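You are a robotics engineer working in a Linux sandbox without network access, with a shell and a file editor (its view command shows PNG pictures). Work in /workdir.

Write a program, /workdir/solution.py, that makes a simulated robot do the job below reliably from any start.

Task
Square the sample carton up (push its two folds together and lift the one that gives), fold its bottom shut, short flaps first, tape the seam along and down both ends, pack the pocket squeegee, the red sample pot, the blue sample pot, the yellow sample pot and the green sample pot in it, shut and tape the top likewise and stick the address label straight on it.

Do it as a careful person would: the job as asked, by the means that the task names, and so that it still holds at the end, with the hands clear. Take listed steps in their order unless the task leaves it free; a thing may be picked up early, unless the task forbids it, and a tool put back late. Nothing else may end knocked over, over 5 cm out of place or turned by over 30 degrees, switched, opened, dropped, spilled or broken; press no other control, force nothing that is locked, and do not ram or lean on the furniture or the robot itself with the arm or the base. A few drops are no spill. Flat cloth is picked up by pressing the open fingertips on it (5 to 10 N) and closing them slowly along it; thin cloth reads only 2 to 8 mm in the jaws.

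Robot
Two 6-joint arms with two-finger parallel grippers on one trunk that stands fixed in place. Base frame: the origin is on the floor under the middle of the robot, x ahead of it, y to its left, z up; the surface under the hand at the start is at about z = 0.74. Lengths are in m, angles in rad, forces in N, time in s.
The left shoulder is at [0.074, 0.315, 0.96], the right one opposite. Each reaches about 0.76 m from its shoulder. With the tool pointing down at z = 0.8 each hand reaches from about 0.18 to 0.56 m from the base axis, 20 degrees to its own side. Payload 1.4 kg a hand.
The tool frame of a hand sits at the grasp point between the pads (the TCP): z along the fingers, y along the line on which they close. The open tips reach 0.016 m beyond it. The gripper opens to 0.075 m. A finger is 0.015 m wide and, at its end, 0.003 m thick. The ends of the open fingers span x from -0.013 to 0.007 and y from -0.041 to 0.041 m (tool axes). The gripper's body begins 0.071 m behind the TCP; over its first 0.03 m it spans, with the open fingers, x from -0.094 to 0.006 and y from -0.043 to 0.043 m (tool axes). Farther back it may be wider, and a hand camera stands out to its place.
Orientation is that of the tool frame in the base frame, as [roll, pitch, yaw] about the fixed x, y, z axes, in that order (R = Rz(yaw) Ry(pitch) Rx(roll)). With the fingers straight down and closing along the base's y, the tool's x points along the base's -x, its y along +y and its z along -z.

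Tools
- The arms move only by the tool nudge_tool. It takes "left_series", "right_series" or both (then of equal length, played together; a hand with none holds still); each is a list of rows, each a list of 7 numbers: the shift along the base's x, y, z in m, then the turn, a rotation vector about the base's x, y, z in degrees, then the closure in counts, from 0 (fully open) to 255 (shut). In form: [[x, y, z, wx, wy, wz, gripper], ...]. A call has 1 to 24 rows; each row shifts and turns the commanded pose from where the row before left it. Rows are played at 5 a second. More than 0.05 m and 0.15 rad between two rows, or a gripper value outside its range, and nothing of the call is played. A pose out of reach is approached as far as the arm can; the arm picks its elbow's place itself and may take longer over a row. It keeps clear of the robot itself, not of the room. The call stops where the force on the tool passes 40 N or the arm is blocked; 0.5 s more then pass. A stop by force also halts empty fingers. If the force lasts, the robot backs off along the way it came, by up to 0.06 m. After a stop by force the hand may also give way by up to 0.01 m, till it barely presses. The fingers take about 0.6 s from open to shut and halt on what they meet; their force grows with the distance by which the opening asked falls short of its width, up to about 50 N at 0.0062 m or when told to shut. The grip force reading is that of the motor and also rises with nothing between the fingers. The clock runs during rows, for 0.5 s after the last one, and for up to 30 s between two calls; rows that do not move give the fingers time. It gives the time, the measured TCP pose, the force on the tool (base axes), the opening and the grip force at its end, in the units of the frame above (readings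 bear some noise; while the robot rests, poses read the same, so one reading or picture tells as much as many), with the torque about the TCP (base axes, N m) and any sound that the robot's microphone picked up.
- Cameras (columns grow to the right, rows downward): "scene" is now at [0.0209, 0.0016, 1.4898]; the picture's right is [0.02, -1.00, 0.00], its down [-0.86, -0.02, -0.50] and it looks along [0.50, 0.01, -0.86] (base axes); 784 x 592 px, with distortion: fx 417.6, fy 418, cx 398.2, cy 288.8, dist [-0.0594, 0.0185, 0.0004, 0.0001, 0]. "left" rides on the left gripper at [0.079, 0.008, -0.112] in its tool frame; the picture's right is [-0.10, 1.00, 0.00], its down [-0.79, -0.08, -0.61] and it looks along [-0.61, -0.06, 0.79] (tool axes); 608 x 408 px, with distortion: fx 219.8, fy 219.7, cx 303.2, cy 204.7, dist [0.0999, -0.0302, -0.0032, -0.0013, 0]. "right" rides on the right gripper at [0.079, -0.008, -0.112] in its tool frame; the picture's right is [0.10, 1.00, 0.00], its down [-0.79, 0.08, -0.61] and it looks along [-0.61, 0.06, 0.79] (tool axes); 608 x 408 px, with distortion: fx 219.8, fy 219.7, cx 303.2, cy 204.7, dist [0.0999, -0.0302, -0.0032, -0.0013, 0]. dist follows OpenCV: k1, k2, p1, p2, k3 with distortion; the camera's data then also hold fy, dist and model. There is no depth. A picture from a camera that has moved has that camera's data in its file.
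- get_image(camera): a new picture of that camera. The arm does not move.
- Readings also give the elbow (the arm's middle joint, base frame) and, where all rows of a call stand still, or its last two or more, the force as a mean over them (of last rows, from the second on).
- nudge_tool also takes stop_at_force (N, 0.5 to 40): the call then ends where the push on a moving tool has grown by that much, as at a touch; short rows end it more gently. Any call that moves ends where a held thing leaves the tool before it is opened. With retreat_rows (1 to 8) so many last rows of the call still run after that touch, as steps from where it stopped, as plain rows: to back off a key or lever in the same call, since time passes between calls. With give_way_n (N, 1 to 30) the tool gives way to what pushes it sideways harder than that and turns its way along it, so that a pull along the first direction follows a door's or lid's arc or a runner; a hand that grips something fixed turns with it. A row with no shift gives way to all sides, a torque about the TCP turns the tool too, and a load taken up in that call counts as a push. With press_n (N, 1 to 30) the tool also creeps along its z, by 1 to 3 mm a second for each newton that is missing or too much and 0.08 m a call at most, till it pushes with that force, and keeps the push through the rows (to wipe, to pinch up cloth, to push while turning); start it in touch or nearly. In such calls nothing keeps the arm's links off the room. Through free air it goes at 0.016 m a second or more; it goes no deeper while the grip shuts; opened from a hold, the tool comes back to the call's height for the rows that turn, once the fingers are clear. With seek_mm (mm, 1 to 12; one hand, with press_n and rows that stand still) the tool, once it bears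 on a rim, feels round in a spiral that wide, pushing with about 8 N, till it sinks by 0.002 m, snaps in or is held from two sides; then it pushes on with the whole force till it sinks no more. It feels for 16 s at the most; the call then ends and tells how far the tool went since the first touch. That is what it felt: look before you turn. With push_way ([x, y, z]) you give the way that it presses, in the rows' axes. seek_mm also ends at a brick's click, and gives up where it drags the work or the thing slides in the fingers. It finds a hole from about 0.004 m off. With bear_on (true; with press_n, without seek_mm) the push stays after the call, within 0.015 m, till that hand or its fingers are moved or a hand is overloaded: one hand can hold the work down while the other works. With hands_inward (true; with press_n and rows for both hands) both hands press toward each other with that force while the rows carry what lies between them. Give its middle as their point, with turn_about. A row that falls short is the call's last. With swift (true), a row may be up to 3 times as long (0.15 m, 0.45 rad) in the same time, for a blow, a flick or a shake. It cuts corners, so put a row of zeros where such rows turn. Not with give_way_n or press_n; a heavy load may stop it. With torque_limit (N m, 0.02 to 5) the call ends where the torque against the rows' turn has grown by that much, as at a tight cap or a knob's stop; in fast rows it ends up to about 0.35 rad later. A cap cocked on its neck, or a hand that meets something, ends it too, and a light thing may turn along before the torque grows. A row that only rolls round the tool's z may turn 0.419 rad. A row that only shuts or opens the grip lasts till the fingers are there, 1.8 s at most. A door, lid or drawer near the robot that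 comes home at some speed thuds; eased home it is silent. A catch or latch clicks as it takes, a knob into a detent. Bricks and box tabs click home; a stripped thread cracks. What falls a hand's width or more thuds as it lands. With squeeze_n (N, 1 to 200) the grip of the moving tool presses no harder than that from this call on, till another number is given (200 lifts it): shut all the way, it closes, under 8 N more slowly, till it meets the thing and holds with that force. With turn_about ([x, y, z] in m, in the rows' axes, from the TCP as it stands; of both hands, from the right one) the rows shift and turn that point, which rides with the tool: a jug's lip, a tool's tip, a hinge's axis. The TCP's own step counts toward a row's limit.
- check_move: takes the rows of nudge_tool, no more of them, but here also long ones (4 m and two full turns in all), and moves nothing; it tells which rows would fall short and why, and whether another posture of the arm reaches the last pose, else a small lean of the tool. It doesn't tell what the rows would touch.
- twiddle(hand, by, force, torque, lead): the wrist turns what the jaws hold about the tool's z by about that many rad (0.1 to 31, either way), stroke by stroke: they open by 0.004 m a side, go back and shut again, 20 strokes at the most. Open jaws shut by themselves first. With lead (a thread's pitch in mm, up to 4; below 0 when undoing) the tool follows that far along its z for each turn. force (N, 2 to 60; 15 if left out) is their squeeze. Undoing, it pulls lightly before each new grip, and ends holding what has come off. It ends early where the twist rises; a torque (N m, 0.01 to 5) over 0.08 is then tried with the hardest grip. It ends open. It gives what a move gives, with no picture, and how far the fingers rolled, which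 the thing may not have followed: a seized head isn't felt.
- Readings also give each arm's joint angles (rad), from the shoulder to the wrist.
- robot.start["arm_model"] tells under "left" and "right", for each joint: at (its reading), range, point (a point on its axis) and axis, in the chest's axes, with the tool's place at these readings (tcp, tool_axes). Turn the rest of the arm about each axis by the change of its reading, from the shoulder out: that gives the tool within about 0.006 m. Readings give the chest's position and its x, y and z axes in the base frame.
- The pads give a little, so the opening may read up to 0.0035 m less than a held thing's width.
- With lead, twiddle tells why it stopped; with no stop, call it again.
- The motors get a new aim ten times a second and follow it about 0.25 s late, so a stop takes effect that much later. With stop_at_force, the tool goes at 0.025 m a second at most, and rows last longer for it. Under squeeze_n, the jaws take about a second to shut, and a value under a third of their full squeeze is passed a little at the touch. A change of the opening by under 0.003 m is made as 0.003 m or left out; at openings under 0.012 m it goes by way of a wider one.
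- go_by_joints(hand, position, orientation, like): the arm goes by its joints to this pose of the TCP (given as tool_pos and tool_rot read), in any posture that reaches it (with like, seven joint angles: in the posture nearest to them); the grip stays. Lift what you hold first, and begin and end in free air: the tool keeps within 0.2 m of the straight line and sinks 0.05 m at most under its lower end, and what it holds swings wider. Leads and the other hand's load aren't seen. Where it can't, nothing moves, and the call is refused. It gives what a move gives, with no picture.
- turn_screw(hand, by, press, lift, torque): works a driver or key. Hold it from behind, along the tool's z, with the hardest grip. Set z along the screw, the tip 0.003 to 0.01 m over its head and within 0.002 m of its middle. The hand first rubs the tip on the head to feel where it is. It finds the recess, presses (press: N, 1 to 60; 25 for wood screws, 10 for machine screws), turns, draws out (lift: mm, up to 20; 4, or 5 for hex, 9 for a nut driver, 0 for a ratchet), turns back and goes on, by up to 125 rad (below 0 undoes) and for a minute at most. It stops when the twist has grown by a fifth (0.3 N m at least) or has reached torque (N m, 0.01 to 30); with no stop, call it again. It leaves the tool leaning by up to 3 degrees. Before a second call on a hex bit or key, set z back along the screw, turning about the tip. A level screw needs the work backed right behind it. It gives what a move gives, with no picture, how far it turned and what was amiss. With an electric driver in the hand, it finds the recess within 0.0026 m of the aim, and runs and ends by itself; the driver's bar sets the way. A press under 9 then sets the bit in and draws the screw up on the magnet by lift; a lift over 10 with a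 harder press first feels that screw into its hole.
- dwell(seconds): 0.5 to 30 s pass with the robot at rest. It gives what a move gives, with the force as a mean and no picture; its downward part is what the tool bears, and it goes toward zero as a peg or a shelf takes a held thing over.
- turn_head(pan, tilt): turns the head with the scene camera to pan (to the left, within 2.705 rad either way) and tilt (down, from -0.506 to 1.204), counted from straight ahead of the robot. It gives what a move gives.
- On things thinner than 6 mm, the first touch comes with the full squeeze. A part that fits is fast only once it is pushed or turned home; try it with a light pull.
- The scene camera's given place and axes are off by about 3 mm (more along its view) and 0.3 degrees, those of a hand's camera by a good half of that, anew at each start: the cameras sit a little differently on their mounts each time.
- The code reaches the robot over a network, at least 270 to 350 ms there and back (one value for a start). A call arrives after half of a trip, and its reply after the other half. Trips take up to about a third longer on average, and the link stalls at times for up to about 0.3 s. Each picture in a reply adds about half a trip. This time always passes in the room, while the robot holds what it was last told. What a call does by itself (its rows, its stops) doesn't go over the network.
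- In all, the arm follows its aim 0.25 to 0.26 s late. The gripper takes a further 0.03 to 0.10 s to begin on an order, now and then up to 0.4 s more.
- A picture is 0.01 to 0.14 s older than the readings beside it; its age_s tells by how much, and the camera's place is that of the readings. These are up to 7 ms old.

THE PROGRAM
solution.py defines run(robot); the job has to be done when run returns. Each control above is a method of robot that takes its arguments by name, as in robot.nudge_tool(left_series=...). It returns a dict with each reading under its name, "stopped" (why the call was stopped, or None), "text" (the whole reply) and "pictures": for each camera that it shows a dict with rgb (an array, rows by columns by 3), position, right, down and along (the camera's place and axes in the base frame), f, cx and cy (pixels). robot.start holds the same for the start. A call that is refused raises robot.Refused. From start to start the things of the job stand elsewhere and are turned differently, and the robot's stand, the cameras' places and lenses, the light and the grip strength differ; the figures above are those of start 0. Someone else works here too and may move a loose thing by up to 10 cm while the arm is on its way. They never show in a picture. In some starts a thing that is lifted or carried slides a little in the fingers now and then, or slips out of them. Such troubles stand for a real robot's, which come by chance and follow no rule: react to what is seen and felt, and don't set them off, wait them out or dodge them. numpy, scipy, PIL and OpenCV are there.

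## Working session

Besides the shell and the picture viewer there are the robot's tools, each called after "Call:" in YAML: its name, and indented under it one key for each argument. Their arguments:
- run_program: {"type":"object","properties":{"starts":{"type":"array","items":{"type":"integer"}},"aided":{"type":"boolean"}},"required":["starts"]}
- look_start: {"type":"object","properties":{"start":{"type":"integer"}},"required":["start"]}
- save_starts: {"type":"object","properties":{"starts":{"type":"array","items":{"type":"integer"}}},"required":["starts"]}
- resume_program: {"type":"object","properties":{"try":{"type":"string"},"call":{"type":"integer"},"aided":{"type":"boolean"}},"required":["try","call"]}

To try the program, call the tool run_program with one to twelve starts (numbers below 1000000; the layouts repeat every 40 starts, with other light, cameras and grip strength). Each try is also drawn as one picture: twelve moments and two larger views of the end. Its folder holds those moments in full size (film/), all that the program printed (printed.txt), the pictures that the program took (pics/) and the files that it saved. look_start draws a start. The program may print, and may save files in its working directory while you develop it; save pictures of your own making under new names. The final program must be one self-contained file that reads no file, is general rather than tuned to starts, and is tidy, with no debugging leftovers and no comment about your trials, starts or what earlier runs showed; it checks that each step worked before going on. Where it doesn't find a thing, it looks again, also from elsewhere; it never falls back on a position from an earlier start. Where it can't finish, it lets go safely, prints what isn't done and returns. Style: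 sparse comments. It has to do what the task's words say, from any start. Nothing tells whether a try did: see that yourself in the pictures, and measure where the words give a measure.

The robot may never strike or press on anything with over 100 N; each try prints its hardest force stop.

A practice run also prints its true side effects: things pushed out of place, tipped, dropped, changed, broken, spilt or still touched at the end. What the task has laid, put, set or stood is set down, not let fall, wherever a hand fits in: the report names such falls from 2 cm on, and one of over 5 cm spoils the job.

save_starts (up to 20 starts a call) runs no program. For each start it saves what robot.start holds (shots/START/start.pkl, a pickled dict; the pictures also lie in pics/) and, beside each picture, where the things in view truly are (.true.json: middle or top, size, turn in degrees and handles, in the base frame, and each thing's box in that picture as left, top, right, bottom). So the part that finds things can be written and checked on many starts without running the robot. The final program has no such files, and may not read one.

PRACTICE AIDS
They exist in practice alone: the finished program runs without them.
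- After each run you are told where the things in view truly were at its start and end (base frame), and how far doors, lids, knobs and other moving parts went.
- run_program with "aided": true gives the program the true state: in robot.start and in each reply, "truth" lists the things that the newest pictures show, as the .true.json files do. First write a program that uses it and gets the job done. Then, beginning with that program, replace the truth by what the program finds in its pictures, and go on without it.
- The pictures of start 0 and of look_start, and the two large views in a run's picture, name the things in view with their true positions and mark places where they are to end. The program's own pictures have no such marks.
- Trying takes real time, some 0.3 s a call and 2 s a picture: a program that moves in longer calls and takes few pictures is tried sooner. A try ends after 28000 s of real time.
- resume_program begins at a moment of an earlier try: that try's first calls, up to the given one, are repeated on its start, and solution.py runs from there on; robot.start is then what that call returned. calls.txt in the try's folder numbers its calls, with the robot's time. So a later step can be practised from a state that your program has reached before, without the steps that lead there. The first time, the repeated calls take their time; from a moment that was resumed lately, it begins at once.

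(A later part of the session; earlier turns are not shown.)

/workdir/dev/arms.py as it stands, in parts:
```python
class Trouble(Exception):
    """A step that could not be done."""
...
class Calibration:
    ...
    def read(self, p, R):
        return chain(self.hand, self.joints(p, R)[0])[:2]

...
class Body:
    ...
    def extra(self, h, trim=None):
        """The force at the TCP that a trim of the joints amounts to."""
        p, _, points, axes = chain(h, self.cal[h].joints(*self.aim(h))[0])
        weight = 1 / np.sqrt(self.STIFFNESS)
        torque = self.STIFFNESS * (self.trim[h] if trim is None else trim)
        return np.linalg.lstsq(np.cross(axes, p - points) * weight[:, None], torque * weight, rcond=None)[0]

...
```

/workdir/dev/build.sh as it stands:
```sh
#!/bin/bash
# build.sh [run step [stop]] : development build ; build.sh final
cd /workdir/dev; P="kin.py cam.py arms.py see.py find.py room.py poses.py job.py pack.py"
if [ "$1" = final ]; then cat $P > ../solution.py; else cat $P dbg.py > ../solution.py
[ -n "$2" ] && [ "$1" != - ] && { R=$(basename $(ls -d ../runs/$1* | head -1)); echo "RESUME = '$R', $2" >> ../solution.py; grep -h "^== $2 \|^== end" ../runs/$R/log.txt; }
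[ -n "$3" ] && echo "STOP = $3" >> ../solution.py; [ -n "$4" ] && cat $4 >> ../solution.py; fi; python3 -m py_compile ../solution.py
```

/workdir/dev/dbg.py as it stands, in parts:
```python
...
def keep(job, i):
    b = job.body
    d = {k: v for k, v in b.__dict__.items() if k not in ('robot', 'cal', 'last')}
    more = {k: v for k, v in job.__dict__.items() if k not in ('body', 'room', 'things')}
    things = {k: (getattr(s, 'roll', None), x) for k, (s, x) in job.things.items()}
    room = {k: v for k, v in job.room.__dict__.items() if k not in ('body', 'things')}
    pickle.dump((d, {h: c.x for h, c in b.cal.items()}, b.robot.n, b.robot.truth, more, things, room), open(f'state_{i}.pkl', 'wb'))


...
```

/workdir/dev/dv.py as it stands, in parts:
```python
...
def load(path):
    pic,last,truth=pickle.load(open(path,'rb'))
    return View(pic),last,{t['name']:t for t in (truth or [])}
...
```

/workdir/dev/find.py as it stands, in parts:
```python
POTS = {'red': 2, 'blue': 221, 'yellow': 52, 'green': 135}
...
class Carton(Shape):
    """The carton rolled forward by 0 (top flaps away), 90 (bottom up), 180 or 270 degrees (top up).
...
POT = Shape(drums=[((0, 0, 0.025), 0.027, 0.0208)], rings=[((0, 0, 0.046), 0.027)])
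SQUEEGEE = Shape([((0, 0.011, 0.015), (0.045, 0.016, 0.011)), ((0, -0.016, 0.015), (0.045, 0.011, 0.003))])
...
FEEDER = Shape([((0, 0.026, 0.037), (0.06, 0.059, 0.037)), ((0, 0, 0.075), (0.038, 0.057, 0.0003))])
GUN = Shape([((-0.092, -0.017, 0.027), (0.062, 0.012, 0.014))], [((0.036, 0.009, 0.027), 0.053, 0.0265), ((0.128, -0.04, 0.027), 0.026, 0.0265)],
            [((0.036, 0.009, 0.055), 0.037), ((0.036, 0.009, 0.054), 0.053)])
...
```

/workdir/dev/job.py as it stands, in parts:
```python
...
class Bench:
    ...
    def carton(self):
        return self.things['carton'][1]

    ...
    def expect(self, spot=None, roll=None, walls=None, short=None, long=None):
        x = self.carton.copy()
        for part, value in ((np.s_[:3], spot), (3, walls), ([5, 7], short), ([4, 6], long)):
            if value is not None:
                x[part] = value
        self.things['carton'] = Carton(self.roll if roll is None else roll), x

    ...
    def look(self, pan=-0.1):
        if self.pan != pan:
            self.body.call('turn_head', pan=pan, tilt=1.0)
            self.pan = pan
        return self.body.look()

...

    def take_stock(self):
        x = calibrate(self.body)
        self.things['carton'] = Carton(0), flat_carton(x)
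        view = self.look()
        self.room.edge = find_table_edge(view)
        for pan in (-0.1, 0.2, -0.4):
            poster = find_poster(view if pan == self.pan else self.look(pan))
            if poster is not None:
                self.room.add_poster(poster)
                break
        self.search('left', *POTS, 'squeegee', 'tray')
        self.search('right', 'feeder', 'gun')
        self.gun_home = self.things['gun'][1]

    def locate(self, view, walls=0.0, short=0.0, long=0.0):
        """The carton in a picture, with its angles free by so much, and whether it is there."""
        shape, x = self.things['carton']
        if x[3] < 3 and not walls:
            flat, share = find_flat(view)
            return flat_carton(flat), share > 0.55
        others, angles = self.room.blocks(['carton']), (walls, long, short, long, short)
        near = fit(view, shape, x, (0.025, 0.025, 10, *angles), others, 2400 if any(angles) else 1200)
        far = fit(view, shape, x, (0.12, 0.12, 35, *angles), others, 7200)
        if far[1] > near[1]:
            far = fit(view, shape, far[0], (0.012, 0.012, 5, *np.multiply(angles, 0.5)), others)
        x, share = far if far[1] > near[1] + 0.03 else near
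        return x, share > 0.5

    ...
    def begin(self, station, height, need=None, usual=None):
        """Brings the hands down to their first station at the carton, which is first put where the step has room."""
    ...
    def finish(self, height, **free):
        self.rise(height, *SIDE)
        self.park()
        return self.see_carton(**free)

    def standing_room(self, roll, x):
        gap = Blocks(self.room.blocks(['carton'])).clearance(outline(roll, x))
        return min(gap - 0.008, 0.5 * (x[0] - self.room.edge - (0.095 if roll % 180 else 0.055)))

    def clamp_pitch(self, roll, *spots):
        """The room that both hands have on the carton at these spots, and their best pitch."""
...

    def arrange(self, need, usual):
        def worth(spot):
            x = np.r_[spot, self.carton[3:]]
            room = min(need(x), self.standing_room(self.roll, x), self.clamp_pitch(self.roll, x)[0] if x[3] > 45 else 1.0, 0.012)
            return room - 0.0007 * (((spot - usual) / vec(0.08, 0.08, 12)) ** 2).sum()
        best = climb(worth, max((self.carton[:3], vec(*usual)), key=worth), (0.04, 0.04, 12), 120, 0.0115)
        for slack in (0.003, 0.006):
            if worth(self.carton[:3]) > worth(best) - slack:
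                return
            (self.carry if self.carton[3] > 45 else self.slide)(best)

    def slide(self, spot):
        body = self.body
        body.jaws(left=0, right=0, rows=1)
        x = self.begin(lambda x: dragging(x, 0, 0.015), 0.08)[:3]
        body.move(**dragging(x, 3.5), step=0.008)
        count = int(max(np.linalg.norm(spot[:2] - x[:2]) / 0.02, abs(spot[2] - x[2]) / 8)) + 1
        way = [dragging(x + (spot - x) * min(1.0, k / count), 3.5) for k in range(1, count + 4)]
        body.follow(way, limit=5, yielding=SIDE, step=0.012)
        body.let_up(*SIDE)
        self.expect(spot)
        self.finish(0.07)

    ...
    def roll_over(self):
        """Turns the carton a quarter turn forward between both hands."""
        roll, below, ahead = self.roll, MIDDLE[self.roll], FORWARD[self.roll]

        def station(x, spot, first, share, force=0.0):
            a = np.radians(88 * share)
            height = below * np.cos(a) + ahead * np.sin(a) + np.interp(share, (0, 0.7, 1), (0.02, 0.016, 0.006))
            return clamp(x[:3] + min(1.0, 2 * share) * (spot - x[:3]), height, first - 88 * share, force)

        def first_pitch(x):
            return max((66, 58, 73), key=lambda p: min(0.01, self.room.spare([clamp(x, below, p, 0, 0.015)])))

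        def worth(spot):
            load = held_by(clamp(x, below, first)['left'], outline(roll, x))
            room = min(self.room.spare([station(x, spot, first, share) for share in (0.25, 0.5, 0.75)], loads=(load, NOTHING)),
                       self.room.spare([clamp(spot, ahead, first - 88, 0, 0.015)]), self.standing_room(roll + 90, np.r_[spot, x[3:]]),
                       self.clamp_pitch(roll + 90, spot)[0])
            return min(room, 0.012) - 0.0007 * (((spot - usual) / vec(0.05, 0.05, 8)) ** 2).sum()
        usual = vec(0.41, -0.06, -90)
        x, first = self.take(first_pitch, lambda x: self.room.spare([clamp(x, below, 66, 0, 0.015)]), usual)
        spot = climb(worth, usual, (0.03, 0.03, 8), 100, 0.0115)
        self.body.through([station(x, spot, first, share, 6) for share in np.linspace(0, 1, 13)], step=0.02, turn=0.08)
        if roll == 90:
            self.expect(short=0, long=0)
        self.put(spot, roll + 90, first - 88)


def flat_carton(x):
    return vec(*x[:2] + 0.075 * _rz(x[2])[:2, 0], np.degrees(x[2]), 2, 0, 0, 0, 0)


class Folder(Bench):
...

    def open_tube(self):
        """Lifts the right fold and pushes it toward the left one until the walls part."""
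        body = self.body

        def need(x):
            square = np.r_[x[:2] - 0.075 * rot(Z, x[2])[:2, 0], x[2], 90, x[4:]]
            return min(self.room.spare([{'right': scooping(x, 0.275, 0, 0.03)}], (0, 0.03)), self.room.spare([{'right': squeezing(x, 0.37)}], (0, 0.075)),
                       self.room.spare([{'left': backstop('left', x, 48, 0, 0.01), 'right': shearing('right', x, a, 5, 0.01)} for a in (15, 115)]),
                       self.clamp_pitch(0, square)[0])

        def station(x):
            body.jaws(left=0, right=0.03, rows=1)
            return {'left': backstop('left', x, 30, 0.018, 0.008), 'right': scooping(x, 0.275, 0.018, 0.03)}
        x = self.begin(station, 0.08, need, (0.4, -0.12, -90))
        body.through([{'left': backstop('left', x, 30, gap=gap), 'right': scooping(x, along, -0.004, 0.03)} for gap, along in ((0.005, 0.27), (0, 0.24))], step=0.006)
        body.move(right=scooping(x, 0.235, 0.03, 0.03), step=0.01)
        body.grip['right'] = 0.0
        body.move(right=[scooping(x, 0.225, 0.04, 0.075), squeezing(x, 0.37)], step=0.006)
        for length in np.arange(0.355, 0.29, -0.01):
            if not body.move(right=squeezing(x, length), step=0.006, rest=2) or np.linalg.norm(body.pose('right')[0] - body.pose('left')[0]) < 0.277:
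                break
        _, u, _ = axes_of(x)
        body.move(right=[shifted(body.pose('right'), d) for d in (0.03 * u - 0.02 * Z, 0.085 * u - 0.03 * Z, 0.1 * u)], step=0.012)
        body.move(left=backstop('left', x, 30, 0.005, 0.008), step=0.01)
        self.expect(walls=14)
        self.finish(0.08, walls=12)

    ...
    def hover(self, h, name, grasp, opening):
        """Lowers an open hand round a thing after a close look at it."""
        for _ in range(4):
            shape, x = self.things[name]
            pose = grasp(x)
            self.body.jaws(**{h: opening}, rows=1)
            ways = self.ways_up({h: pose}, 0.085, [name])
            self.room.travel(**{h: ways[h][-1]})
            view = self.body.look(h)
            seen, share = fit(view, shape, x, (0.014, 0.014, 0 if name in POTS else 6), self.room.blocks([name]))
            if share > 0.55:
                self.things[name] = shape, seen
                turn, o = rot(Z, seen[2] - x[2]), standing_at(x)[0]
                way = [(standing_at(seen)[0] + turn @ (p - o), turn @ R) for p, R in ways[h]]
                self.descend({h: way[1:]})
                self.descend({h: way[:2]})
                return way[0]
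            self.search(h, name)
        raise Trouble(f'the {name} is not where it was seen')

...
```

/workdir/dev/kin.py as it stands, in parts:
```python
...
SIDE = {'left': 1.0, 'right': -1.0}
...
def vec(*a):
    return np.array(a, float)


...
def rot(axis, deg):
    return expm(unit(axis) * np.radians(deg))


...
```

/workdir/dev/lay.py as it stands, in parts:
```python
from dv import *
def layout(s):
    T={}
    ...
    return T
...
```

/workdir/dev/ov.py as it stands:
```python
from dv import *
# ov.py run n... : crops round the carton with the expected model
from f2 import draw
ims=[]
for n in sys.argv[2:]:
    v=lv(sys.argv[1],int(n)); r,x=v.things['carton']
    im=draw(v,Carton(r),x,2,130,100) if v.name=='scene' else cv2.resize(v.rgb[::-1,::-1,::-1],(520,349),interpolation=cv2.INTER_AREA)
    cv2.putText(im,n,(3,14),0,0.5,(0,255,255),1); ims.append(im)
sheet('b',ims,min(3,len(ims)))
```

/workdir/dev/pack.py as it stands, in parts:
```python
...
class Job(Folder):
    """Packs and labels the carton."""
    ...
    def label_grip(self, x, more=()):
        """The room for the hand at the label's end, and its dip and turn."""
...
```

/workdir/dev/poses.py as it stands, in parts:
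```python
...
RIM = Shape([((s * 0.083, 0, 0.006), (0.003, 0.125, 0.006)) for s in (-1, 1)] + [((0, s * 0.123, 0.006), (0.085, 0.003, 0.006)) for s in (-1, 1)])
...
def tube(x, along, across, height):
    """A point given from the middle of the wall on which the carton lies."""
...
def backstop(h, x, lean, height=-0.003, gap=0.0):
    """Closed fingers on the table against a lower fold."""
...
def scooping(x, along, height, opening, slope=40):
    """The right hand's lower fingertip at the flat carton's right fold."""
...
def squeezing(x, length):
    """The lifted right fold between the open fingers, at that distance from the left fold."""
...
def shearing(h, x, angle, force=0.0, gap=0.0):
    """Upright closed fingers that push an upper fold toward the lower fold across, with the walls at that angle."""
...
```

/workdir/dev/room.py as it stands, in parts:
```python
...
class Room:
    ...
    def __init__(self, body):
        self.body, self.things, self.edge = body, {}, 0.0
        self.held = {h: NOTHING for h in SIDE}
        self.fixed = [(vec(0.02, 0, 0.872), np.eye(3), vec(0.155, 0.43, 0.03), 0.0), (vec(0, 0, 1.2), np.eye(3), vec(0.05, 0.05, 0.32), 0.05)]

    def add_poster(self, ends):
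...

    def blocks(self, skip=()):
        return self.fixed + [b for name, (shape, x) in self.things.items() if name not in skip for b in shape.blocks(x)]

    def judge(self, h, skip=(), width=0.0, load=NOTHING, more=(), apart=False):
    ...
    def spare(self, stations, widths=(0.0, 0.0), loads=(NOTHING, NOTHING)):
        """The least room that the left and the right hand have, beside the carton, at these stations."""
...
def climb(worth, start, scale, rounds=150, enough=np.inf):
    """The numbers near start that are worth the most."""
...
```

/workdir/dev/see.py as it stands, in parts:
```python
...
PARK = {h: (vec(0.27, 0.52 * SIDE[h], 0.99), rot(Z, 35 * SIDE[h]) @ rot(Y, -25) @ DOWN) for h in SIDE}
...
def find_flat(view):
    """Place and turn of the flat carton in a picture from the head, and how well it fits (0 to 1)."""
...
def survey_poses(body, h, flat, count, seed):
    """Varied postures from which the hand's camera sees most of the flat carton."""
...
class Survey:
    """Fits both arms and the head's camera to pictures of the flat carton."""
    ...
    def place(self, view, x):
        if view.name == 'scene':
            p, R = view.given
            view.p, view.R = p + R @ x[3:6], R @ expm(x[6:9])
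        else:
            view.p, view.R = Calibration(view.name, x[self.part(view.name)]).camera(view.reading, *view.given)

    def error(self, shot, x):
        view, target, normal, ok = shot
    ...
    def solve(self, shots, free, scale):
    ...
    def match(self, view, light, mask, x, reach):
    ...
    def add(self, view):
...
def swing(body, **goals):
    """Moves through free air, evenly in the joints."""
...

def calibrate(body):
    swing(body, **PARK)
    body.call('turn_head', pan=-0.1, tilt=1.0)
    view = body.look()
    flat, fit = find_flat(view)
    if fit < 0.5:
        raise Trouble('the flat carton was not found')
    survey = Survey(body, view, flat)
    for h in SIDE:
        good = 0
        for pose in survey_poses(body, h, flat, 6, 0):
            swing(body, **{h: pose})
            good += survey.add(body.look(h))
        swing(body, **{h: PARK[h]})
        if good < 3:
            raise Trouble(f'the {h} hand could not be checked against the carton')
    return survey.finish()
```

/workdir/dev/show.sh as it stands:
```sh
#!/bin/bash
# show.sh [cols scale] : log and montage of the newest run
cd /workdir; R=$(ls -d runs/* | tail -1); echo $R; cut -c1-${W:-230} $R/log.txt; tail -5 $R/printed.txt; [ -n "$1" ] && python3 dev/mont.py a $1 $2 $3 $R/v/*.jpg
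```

```bash
cd /workdir/dev; python3 - <<'E'
s=open('see.py').read()
s=s.replace('''        if view.name == 'scene':
            self.shots.append(self.match(view, light, mask, self.x, 3)[0])
            return True
''','''        if view.name == 'scene':
            for reach in (5, 3, 2):
                shot = self.match(view, light, mask, self.x, reach)[0]
                self.x = self.solve(self.shots + [shot], np.s_[:9], 1.0)
            self.shots.append(shot)
            return True
''')
a=s.index("def calibrate(body):")
s=s[:a].rstrip()+'\n'
open('see.py','w').write(s)
s=open('job.py').read()
a=s.index("    def take_stock(self):"); b=s.index("        self.room.edge =")
s=s[:a]+'''    def calibrate(self):
        """Learns how the arms and cameras truly stand; true if the carton lay still meanwhile."""
        body = self.body
        swing(body, **PARK)
        views = [self.look(pan) for pan in (0.4, -0.55, -0.1)]
        view, (flat, share) = max(((view, find_flat(view)) for view in views[::-1]), key=lambda seen: min(seen[1][1], 0.8))
        if share < 0.5:
            raise Trouble('the flat carton was not found')
        survey, good = Survey(body, view, flat), dict.fromkeys(SIDE, 0)
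        for other in views:
            if other is not view:
                survey.add(other)
        for h in SIDE:
            for pose in survey_poses(body, h, flat, 6, 0):
                swing(body, **{h: pose})
                good[h] += survey.add(body.look(h))
            swing(body, **{h: PARK[h]})
        flat = survey.finish()
        self.things['carton'] = Carton(0), flat_carton(flat)
        view = self.look()
        return view if min(good.values()) > 2 and np.abs((find_flat(view)[0] - flat) * vec(1, 1, 0.15)).max() < 0.004 else None

    def take_stock(self):
        view = self.calibrate() or self.calibrate() or self.calibrate()
        if view is None:
            raise Trouble('the hands could not be checked against the carton')
'''+s[b:]
s=s.replace('"""Learns how the arms and cameras truly stand; true if the carton lay still meanwhile."""','"""Learns how the arms and cameras truly stand. Gives a new picture, if the carton lay still meanwhile."""')
s=s.replace("others, angles = self.room.blocks(['carton']),","others, angles = self.room.solids(['carton']),")
s=s.replace("(0.014, 0.014, 0 if name in POTS else 6), self.room.blocks([name]))","(0.014, 0.014, 0 if name in POTS else 6), self.room.solids([name]))")
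a=s.index("    def arrange(self"); b=s.index("    def slide(self")
s=s[:a]+'''    def arrange(self, need, usual):
        def worth(spot):
            x = np.r_[spot, self.carton[3:]]
            room = min(self.standing_room(self.roll, x), 0.012)
            if room > -0.01:
                room = min(room, need(x), self.clamp_pitch(self.roll, x)[0] if x[3] > 45 else 1.0)
            return room - 0.0007 * (((spot - usual) / vec(0.08, 0.08, 12)) ** 2).sum() - 0.1 * (room < -0.01)
        if worth(self.carton[:3]) > 0.009:
            return
        best = best_spot(worth, usual)
        for slack in (0.003, 0.006):
            if worth(self.carton[:3]) > worth(best) - slack:
                return
            (self.carry if self.carton[3] > 45 else self.slide)(best)

'''+s[b:]
s=s.replace("spot = climb(worth, usual, (0.03, 0.03, 8), 100, 0.0115)","spot = best_spot(worth, usual)")
s=s.replace('''def flat_carton(x):''','''def best_spot(worth, usual):
    best = vec(*usual)
    if worth(best) < 0.011:
        best = max((best + (x, y, turn) for x in (-0.09, -0.045, 0, 0.045) for y in (-0.08, -0.03, 0.02, 0.07) for turn in (-14, 0, 14)), key=worth)
    return climb(worth, best, (0.025, 0.025, 8), 90, 0.011)


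def flat_carton(x):''')
s=s.replace('''        def need(x):
            square = np.r_[x[:2] - 0.075 * rot(Z, x[2])[:2, 0], x[2], 90, x[4:]]
            return min(self.room.spare([{'right': scooping(x, 0.275, 0, 0.03)}], (0, 0.03)), self.room.spare([{'right': squeezing(x, 0.37)}], (0, 0.075)),
                       self.room.spare([{'left': backstop('left', x, 48, 0, 0.01), 'right': shearing('right', x, a, 5, 0.01)} for a in (15, 115)]),
                       self.clamp_pitch(0, square)[0])

''','').replace("x = self.begin(station, 0.08, need, (0.4, -0.12, -90))","x = self.begin(station, 0.08, self.squaring_room, (0.38, -0.12, -95))")
s=s.replace('''    def open_tube(self):''','''    def squaring_room(self, x):
        square = np.r_[tube(x, 0, 0, 0)[:2], x[2], 90, x[4:]]
        return min(self.room.spare([{'right': scooping(x, 0.275, 0, 0.03)}], (0, 0.03)), self.room.spare([{'right': squeezing(x, 0.37)}], (0, 0.075)),
                   self.room.spare([{'left': backstop('left', x, 48, 0, 0.01), 'right': shearing('right', x, a, 5, 0.01)} for a in (15, 115)]),
                   self.clamp_pitch(0, square)[0])

    def open_tube(self):''')
open('job.py','w').write(s)
s=open('room.py').read()
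s=s.replace('''    def blocks(self, skip=()):
        return self.fixed + [b for name, (shape, x) in self.things.items() if name not in skip for b in shape.blocks(x)]
''','''    def solids(self, skip=()):
        for name, (shape, x) in self.things.items():
            if self.known.get(name, (None,))[0] is not x:
                self.known[name] = x, shape.blocks(x)
        return [block for name in self.things if name not in skip for block in self.known[name][1]]

    def blocks(self, skip=()):
        return self.fixed + self.solids(skip)
''')
s=s.replace("self.body, self.things, self.edge = body, {}, 0.0","self.body, self.things, self.known, self.edge = body, {}, {}, 0.0")
open('room.py','w').write(s)
E
cat > p1.py <<'E'
from dv import *
from lay import layout
F4=pickle.load(open('f4.pkl','rb'))
class FakeRobot:
    Refused=Exception
    start={f'{h}_{k}':v for h in SIDE for k,v in (('tool_pos',PARK[h][0]),('tool_rot',Rotation.from_matrix(PARK[h][1]).as_euler('xyz')),('gripper_width',0.))}
def world(s):
    T=layout(s); j=Job(FakeRobot()); X_=lambda k:vec(*T[k]['centre'][:2],T[k]['yaw'])
    po,e,fl=F4[s]; q=X_('pocket squeegee'); L=X_('address label')
    j.things['squeegee']=SQUEEGEE,q; j.things['feeder']=FEEDER,L
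    j.things['tray']=RIM,vec(*q[:2]+.078*rot(Z,q[2]-3)[:2,1],q[2]-3)
    for c in POTS:
        if c+' sample pot' in T: j.things[c]=POT,X_(c+' sample pot')
    j.things['gun']=GUN,X_('red tape gun') if 'red tape gun' in T else vec(L[0]-.1,L[1]-.165,5); j.gun_home=j.things['gun'][1]
    c=X_('sample carton') if 'sample carton' in T else fl[0]*(1,1,57.3)
    j.things['carton']=Carton(0),flat_carton(c/(1,1,57.3)); j.room.edge=e
    if po is None or po[1,1]-po[0,1]<.39: x=e+.41 if e>.22 else min(L[0]+.1,.6); po=np.array([[x,c[1]-.29],[x,c[1]+.13]])
    j.room.add_poster(po); j.foot=po.mean(0)
    return j
if __name__=='__main__':
  for s in map(int,sys.argv[1:]) if sys.argv[1:] else range(40):
    j=world(s); out=f'{s:2d} e{j.room.edge*1000:.0f} p{j.foot[0]*1000:.0f}'; t0=time.time()
    j.carry=j.slide=lambda spot:j.expect(spot)
    def stage(tag,need,usual):
        global out
        j.arrange(need,usual); x=j.carton
        out+=f' |{tag} {x[0]*1000:.0f},{x[1]*1000:.0f},{x[2]:.0f}:{min(need(x),j.standing_room(j.roll,x),j.clamp_pitch(j.roll,x)[0] if x[3]>45 else 1)*1000:.0f}'
    stage('sq',j.squaring_room,(.38,-.12,-95))
    j.expect((.41,-.06,-90),90,90); stage('tp',j.taping_room,(.43,-.085,-54))
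    j.expect((.41,-.06,-90),270,90); stage('pk',j.packing_room,(.36,-.04,-62)); stage('tp',j.taping_room,(.43,-.085,-54))
    j.expect(short=90,long=90); j.grip_for_label=j.label_grip(j.things['feeder'][1]); stage('lb',j.labelling_room,(.41,-.06,-90))
    print(out,f'{j.grip_for_label[0]*1000:.0f}',j.grip_for_label[1:],f'{time.time()-t0:.0f}s',flush=True)
E
export OMP_NUM_THREADS=1 OPENBLAS_NUM_THREADS=1; (python3 p1.py 0 1 2 4 8 13 14 16 > /tmp/a.txt 2>&1 &  python3 p1.py 17 19 21 24 26 29 33 37 > /tmp/b.txt 2>&1; wait); cat /tmp/a.txt /tmp/b.txt
```

```text
 0 e212 p584 |sq 335,-111,-94:13 |tp 443,-41,-55:14 |pk 383,-1,-73:16 |tp 429,-12,-56:12 |lb 410,-60,-90:40 8 (28, 9) 3s
 1 e218 p578 |sq 338,-50,-95:13 |tp 430,-85,-54:12 |pk 405,-20,-62:16 |tp 428,-57,-51:6 |lb 410,-60,-90:40 8 (28, 9) 2s
 2 e214 p568 |sq 343,-64,-97:7 |tp 430,-85,-54:12 |pk 383,-1,-73:16 |tp 431,-86,-54:1 |lb 410,-60,-90:23 7 (44, 9) 3s
 4 e216 p600 |sq 342,-205,-95:14 |tp 461,-42,-54:12 |pk 363,-66,-76:12 |tp 430,-85,-54:11 |lb 410,-60,-90:21 8 (28, 9) 2s
 8 e314 p724 |sq 402,-211,-94:14 |tp 475,-115,-54:22 |pk 413,-25,-74:2 |tp 475,-115,-54:19 |lb 455,-90,-90:21 8 (28, 9) 2s
13 e212 p530 |sq 339,-178,-99:4 |tp 369,-127,-67:12 |pk 363,-46,-76:12 |tp 399,-84,-66:6 |lb 410,-60,-90:16 7 (44, 9) 4s
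14 e282 p732 |sq 380,-200,-95:20 |tp 430,-85,-54:12 |pk 400,-38,-64:12 |tp 430,-85,-54:13 |lb 410,-90,-90:16 8 (28, 9) 1s
16 e214 p583 |sq 359,-131,-100:9 |tp 443,-41,-55:14 |pk 383,-1,-73:16 |tp 428,-8,-56:11 |lb 410,-60,-90:32 8 (28, 9) 3s
17 e278 p688 |sq 380,-120,-95:21 |tp 430,-85,-54:12 |pk 405,-20,-62:16 |tp 430,-85,-54:13 |lb 410,-60,-90:18 8 (28, 9) 0s
19 e214 p584 |sq 382,-129,-101:13 |tp 443,-41,-55:14 |pk 363,-46,-76:12 |tp 412,-137,-65:14 |lb 410,-60,-90:31 8 (28, 9) 2s
21 e236 p688 |sq 335,-200,-95:16 |tp 430,-85,-54:12 |pk 363,-54,-76:13 |tp 430,-85,-54:13 |lb 410,-90,-90:26 8 (28, 9) 1s
24 e214 p579 |sq 400,-105,-105:15 |tp 433,-62,-56:13 |pk 383,-1,-73:16 |tp 423,-74,-62:13 |lb 410,-60,-90:31 8 (28, 9) 2s
26 e284 p694 |sq 380,-120,-95:20 |tp 430,-85,-54:12 |pk 405,-20,-62:13 |tp 430,-85,-54:13 |lb 410,-60,-90:15 8 (28, 9) 0s
29 e232 p642 |sq 356,-225,-98:12 |tp 453,-119,-55:24 |pk 352,-77,-79:12 |tp 430,-115,-54:13 |lb 365,-90,-90:13 8 (28, 9) 3s
33 e216 p551 |sq 370,-47,-81:-38 |tp 400,-70,-61:13 |pk 383,-1,-73:21 |tp 395,-49,-63:-4 |lb 410,-40,-90:13 7 (44, 9) 4s
37 e216 p626 |sq 344,-189,-98:15 |tp 430,-85,-54:12 |pk 363,-46,-76:12 |tp 430,-85,-54:13 |lb 410,-60,-90:31 8 (28, 9) 1s
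```

```bash
cd /workdir/dev; sed -i "s/room = {k: v for k, v in job.room.__dict__.items() if k not in ('body', 'things')}/room = {k: v for k, v in job.room.__dict__.items() if k not in ('body', 'things', 'known')}/" dbg.py; ./build.sh - 0 3
cat > tr.sh <<'E'
#!/bin/bash
# tr.sh first last [run] : trace lines
R=$(ls -d /workdir/runs/$3* | tail -1); awk -v a=$1 -v b=$2 '{n=substr($1,2)+0} n>=a&&n<=b' $R/trace.txt | grep -v "turn_head" | cut -d' ' -f1,4- | sed 's/<[a-z_<]*//; s/\[ */[/g; s/  */ /g' | cut -c1-170
E
chmod +x tr.sh
```

```text
(no output)
```

Call:
run_program:
  starts: [16]
  aided: true

```text
start 16: the program ran to its end; ended at 1102 s after 294 calls; force stops 1, the hardest at 43 N; side effects: none; picture: runs/048_start16/film.png
truly, at the start (base frame, m): sample carton middle [0.407, -0.03, 0.742], turned -85.0 degrees; pocket squeegee middle [0.456, 0.258, 0.755], turned 105.0 degrees; sample carton inside top [0.363, -0.034, 0.818], turned -85.0 degrees; red sample pot middle [0.387, 0.2, 0.765], turned 90.0 degrees; blue sample pot middle [0.37, 0.285, 0.765], turned 99.0 degrees; yellow sample pot middle [0.304, 0.183, 0.765], turned 108.0 degrees; green sample pot middle [0.287, 0.268, 0.765], turned 117.0 degrees; address label middle [0.483, -0.394, 0.815], turned -91.0 degrees; sample carton front bottom flap middle [0.319, -0.038, 0.742], turned to 0.0 degrees (shut 90.0, open 0.0); sample carton left bottom flap middle [0.32, -0.007, 0.748], turned to 0.0 degrees (shut 90.0, open 0.0); sample carton back bottom flap middle [0.331, -0.187, 0.751], turned to 0.0 degrees (shut 90.0, open 0.0); goods tray middle [0.379, 0.243, 0.746], turned 102.0 degrees; sample carton left wall middle [0.405, 0.0, 0.748], turned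 to 2.0 degrees (shut 90.0, open 0.0); sample carton back wall middle [0.419, -0.18, 0.751], turned to 178.0 degrees (shut 90.0, open 0.0); sample carton left top flap middle [0.49, 0.006, 0.748], turned to 0.0 degrees (shut 90.0, open 0.0); sample carton front top flap middle [0.496, -0.023, 0.742], turned to 0.0 degrees (shut 90.0, open 0.0)
truly, at the end (base frame, m): sample carton middle [0.373, -0.054, 0.742], turned -97.0 degrees; pocket squeegee middle [0.456, 0.258, 0.755], turned 105.0 degrees; sample carton inside top [0.329, -0.048, 0.818], turned -97.0 degrees; red sample pot middle [0.387, 0.2, 0.765], turned 90.0 degrees; blue sample pot middle [0.37, 0.285, 0.765], turned 99.0 degrees; yellow sample pot middle [0.304, 0.183, 0.765], turned 108.0 degrees; green sample pot middle [0.287, 0.268, 0.765], turned 117.0 degrees; address label middle [0.483, -0.393, 0.815], turned -91.0 degrees; red tape gun middle [0.407, -0.555, 0.769], turned 7.0 degrees; label feeder middle [0.509, -0.394, 0.777], turned -91.0 degrees; sample carton right wall middle [0.356, -0.19, 0.811], turned to 65.8 degrees (shut 90.0, open 0.0); sample carton right bottom flap middle [0.272, -0.18, 0.811], turned to -0.1 degrees (shut 90.0, open 0.0); goods tray middle [0.379, 0.243, 0.746], turned 102.0 degrees; sample carton right top flap middle [0.441, -0.201, 0.811], turned to -0.0 degrees (shut 90.0, open 0.0); sample carton back wall middle [0.366, -0.115, 0.882], turned to 114.2 degrees (shut 90.0, open 0.0); sample carton back bottom flap middle [0.278, -0.104, 0.882], turned to 0.1 degrees (shut 90.0, open 0.0)
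truly, parts that move: sample carton front bottom flap turns from 90 (shut) to 0 (open) degrees: 0 at the start, 0 to 0.8 on the way, 0.7 at the end; sample carton left bottom flap turns from 90 (shut) to 0 (open) degrees: 0 at the start, 0 to 0 on the way, 0 at the end; sample carton back bottom flap turns from 90 (shut) to 0 (open) degrees: 0 at the start, 0 to 0.1 on the way, 0.1 at the end; sample carton left wall turns from 90 (shut) to 0 (open) degrees: 2 at the start, 2 to 114.6 on the way, 65.8 at the end; sample carton back wall turns from 90 (shut) to 0 (open) degrees: 178 at the start, 65.4 to 178 on the way, 114.2 at the end; sample carton left top flap turns from 90 (shut) to 0 (open) degrees: 0 at the start, 0 to 1.9 on the way, 1.4 at the end; sample carton front top flap turns from 90 (shut) to 0 (open) degrees: 0 at the start, 0 to 0.7 on the way, 0.7 at the end; sample carton back top flap turns from 90 (shut) to 0 (open) degrees: 0 at the start, 0 to 0 on the way, 0 at the end
```

```bash
cd /workdir/dev; ./show.sh
```

```text
runs/048_start16
== 0 look round call 0 t=0 real 0
  search red [387 200 0.0] err [0 0 -0.0]; blue [370 284 0.0] err [0 -1 -0.0]; yellow [304 183 0.0] err [0 0 -0.0]; green [287 267 0.0] err [-0 -1 -0.0]; squeegee [458 258 105.2] err [2 0 0.2]; tray [378 241 101.5] err [-1 -2 -0.5
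  search feeder [482 -392 -91.1] err [-1 2 -0.1]; gun [408 -552 8.5] err [1 3 1.5]
  edge 0.212 poster [array([ 0.645, -0.126,  0.87 ])]
== 1 square the carton call 40 t=88 real 75
  #44 in_place [413 -104 -85.5 2.0 0 0 0 0] NOT FOUND [1.0, 0.94, 0.97] | T [ 413 -105  746] -85.4 bw=178 lw=2
  #59 see_carton [366 -137 -91.5 2.0 0 0 0 0]  [] | T [ 367 -138  746] -91.5 bw=178
  #62 in_place [366 -138 -91.5 2.0 0 0 0 0] NOT FOUND [] | T [ 367 -138  746] -91.5 bw=178 lw=2
  #73 see_carton [365 -138 -92.2 2.0 0 0 0 0]  [] | T [ 366 -139  746] -91.9 bw=178
  arranged [365 -138 -92.2] need -1 stand 18
  #76 in_place [365 -138 -92.2 2.0 0 0 0 0]  [] | T [ 366 -139  746] -91.9 bw=178 lw=2
  #80 nudge_tool ['stopped in row 6 (right hand): the force on the tool passed its limit at 43 N (the readings are from after the stop); the commanded pose is now the me']
  #89 see_carton [365 -139 -92.3 1.2 0 0 0 0]  [0.8, 0.8] | T [ 366 -139  746] -91.9 bw=178
  #92 in_place [365 -138 -92.2 2.0 0 0 0 0] NOT FOUND [] | T [ 366 -139  746] -91.9 bw=178 lw=2
  #104 see_carton [365 -139 -92.7 2.0 0 0 0 0]  [] | T [ 366 -140  746] -92.7 bw=178
  #107 in_place [365 -139 -92.7 2.0 0 0 0 0] NOT FOUND [] | T [ 366 -140  746] -92.7 bw=178 lw=2
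  #119 see_carton [364 -139 -93.1 2.0 0 0 0 0]  [] | T [ 365 -140  746] -93.1 bw=178
  arranged [364 -139 -93.1] need 3 stand 15
  #122 in_place [364 -139 -93.1 2.0 0 0 0 0]  [] | T [ 365 -140  746] -93.1 bw=178 lw=2
  #137 see_carton [365 -141 -92.8 9.8 0 0 0 0]  [0.82, 0.82, 0.82] | T [ 366 -142  757] -92.7 bw=170
  #140 in_place [365 -141 -92.8 9.8 0 0 0 0]  [0.82, 0.82] | T [ 366 -142  757] -92.7 bw=170 lw=10
  #169 see_carton [371 -98 -94.4 63.8 0 0 0 0]  [0.86, 0.86] | T [372 -98 811] -94.3 bw=117
  #172 in_place [371 -98 -94.4 63.8 0 0 0 0]  [0.86, 0.86] | T [372 -98 811] -94.3 bw=117 lw=63 rw=63
  #194 see_carton [371 -95 -94.8 64.9 0 0 0 0]  [0.86, 0.86] | T [372 -96 812] -94.4 bw=116 rw=64
  #197 in_place [371 -95 -94.7 64.9 0 0 0 0]  [0.87, 0.86] | T [372 -96 812] -94.6 bw=116 lw=64 rw=64
  #219 see_carton [371 -91 -95.2 65.4 0 0 0 0]  [0.84, 0.85, 0.84] | T [372 -92 812] -95.5 bw=115 rw=65
  #222 in_place [371 -91 -95.2 65.4 0 0 0 0]  [0.85, 0.84] | T [372 -92 812] -95.1 bw=115 lw=65 rw=65
  #244 see_carton [369 -89 -95.9 66.2 0 0 0 0]  [0.84, 0.84, 0.84] | T [370 -90 812] -96.5 bw=114 rw=66
  #247 in_place [369 -89 -96.0 66.2 0 0 0 0]  [0.84, 0.84] | T [370 -90 812] -95.9 bw=114 lw=66 rw=66
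  #269 see_carton [370 -85 -96.3 66.4 0 0 0 0]  [0.86, 0.87, 0.86] | T [372 -86 812] -96.5 bw=114 rw=66
  #272 in_place [370 -85 -96.3 66.4 0 0 0 0]  [0.86, 0.86, 0.86] | T [372 -86 812] -96.2 bw=114 lw=66 rw=66
  #294 see_carton [368 -83 -97.2 66.1 0 0 0 0]  [0.85, 0.84] | T [370 -84 812] -96.5 bw=114 rw=66
Traceback (most recent call last):
  File "solution.py", line 2183, in run
    step()
    ~~~~^^
  File "solution.py", line 1557, in square_up
    raise Trouble('the carton does not stay square')
<run_path>.Trouble: the carton does not stay square
```

```bash
cd /workdir; wc -l dev/*.py
```

```text
   234 dev/arms.py
    14 dev/both.py
    16 dev/c1.py
    37 dev/cam.py
   172 dev/dbg.py
    33 dev/dv.py
    22 dev/f1.py
    15 dev/f2.py
    28 dev/f3.py
     8 dev/f4.py
   267 dev/find.py
   518 dev/job.py
   102 dev/kin.py
    11 dev/lay.py
    23 dev/mont.py
     9 dev/ov.py
    32 dev/p1.py
   277 dev/pack.py
   150 dev/poses.py
   185 dev/room.py
   247 dev/see.py
    10 dev/zoom.py
  2410 total
```

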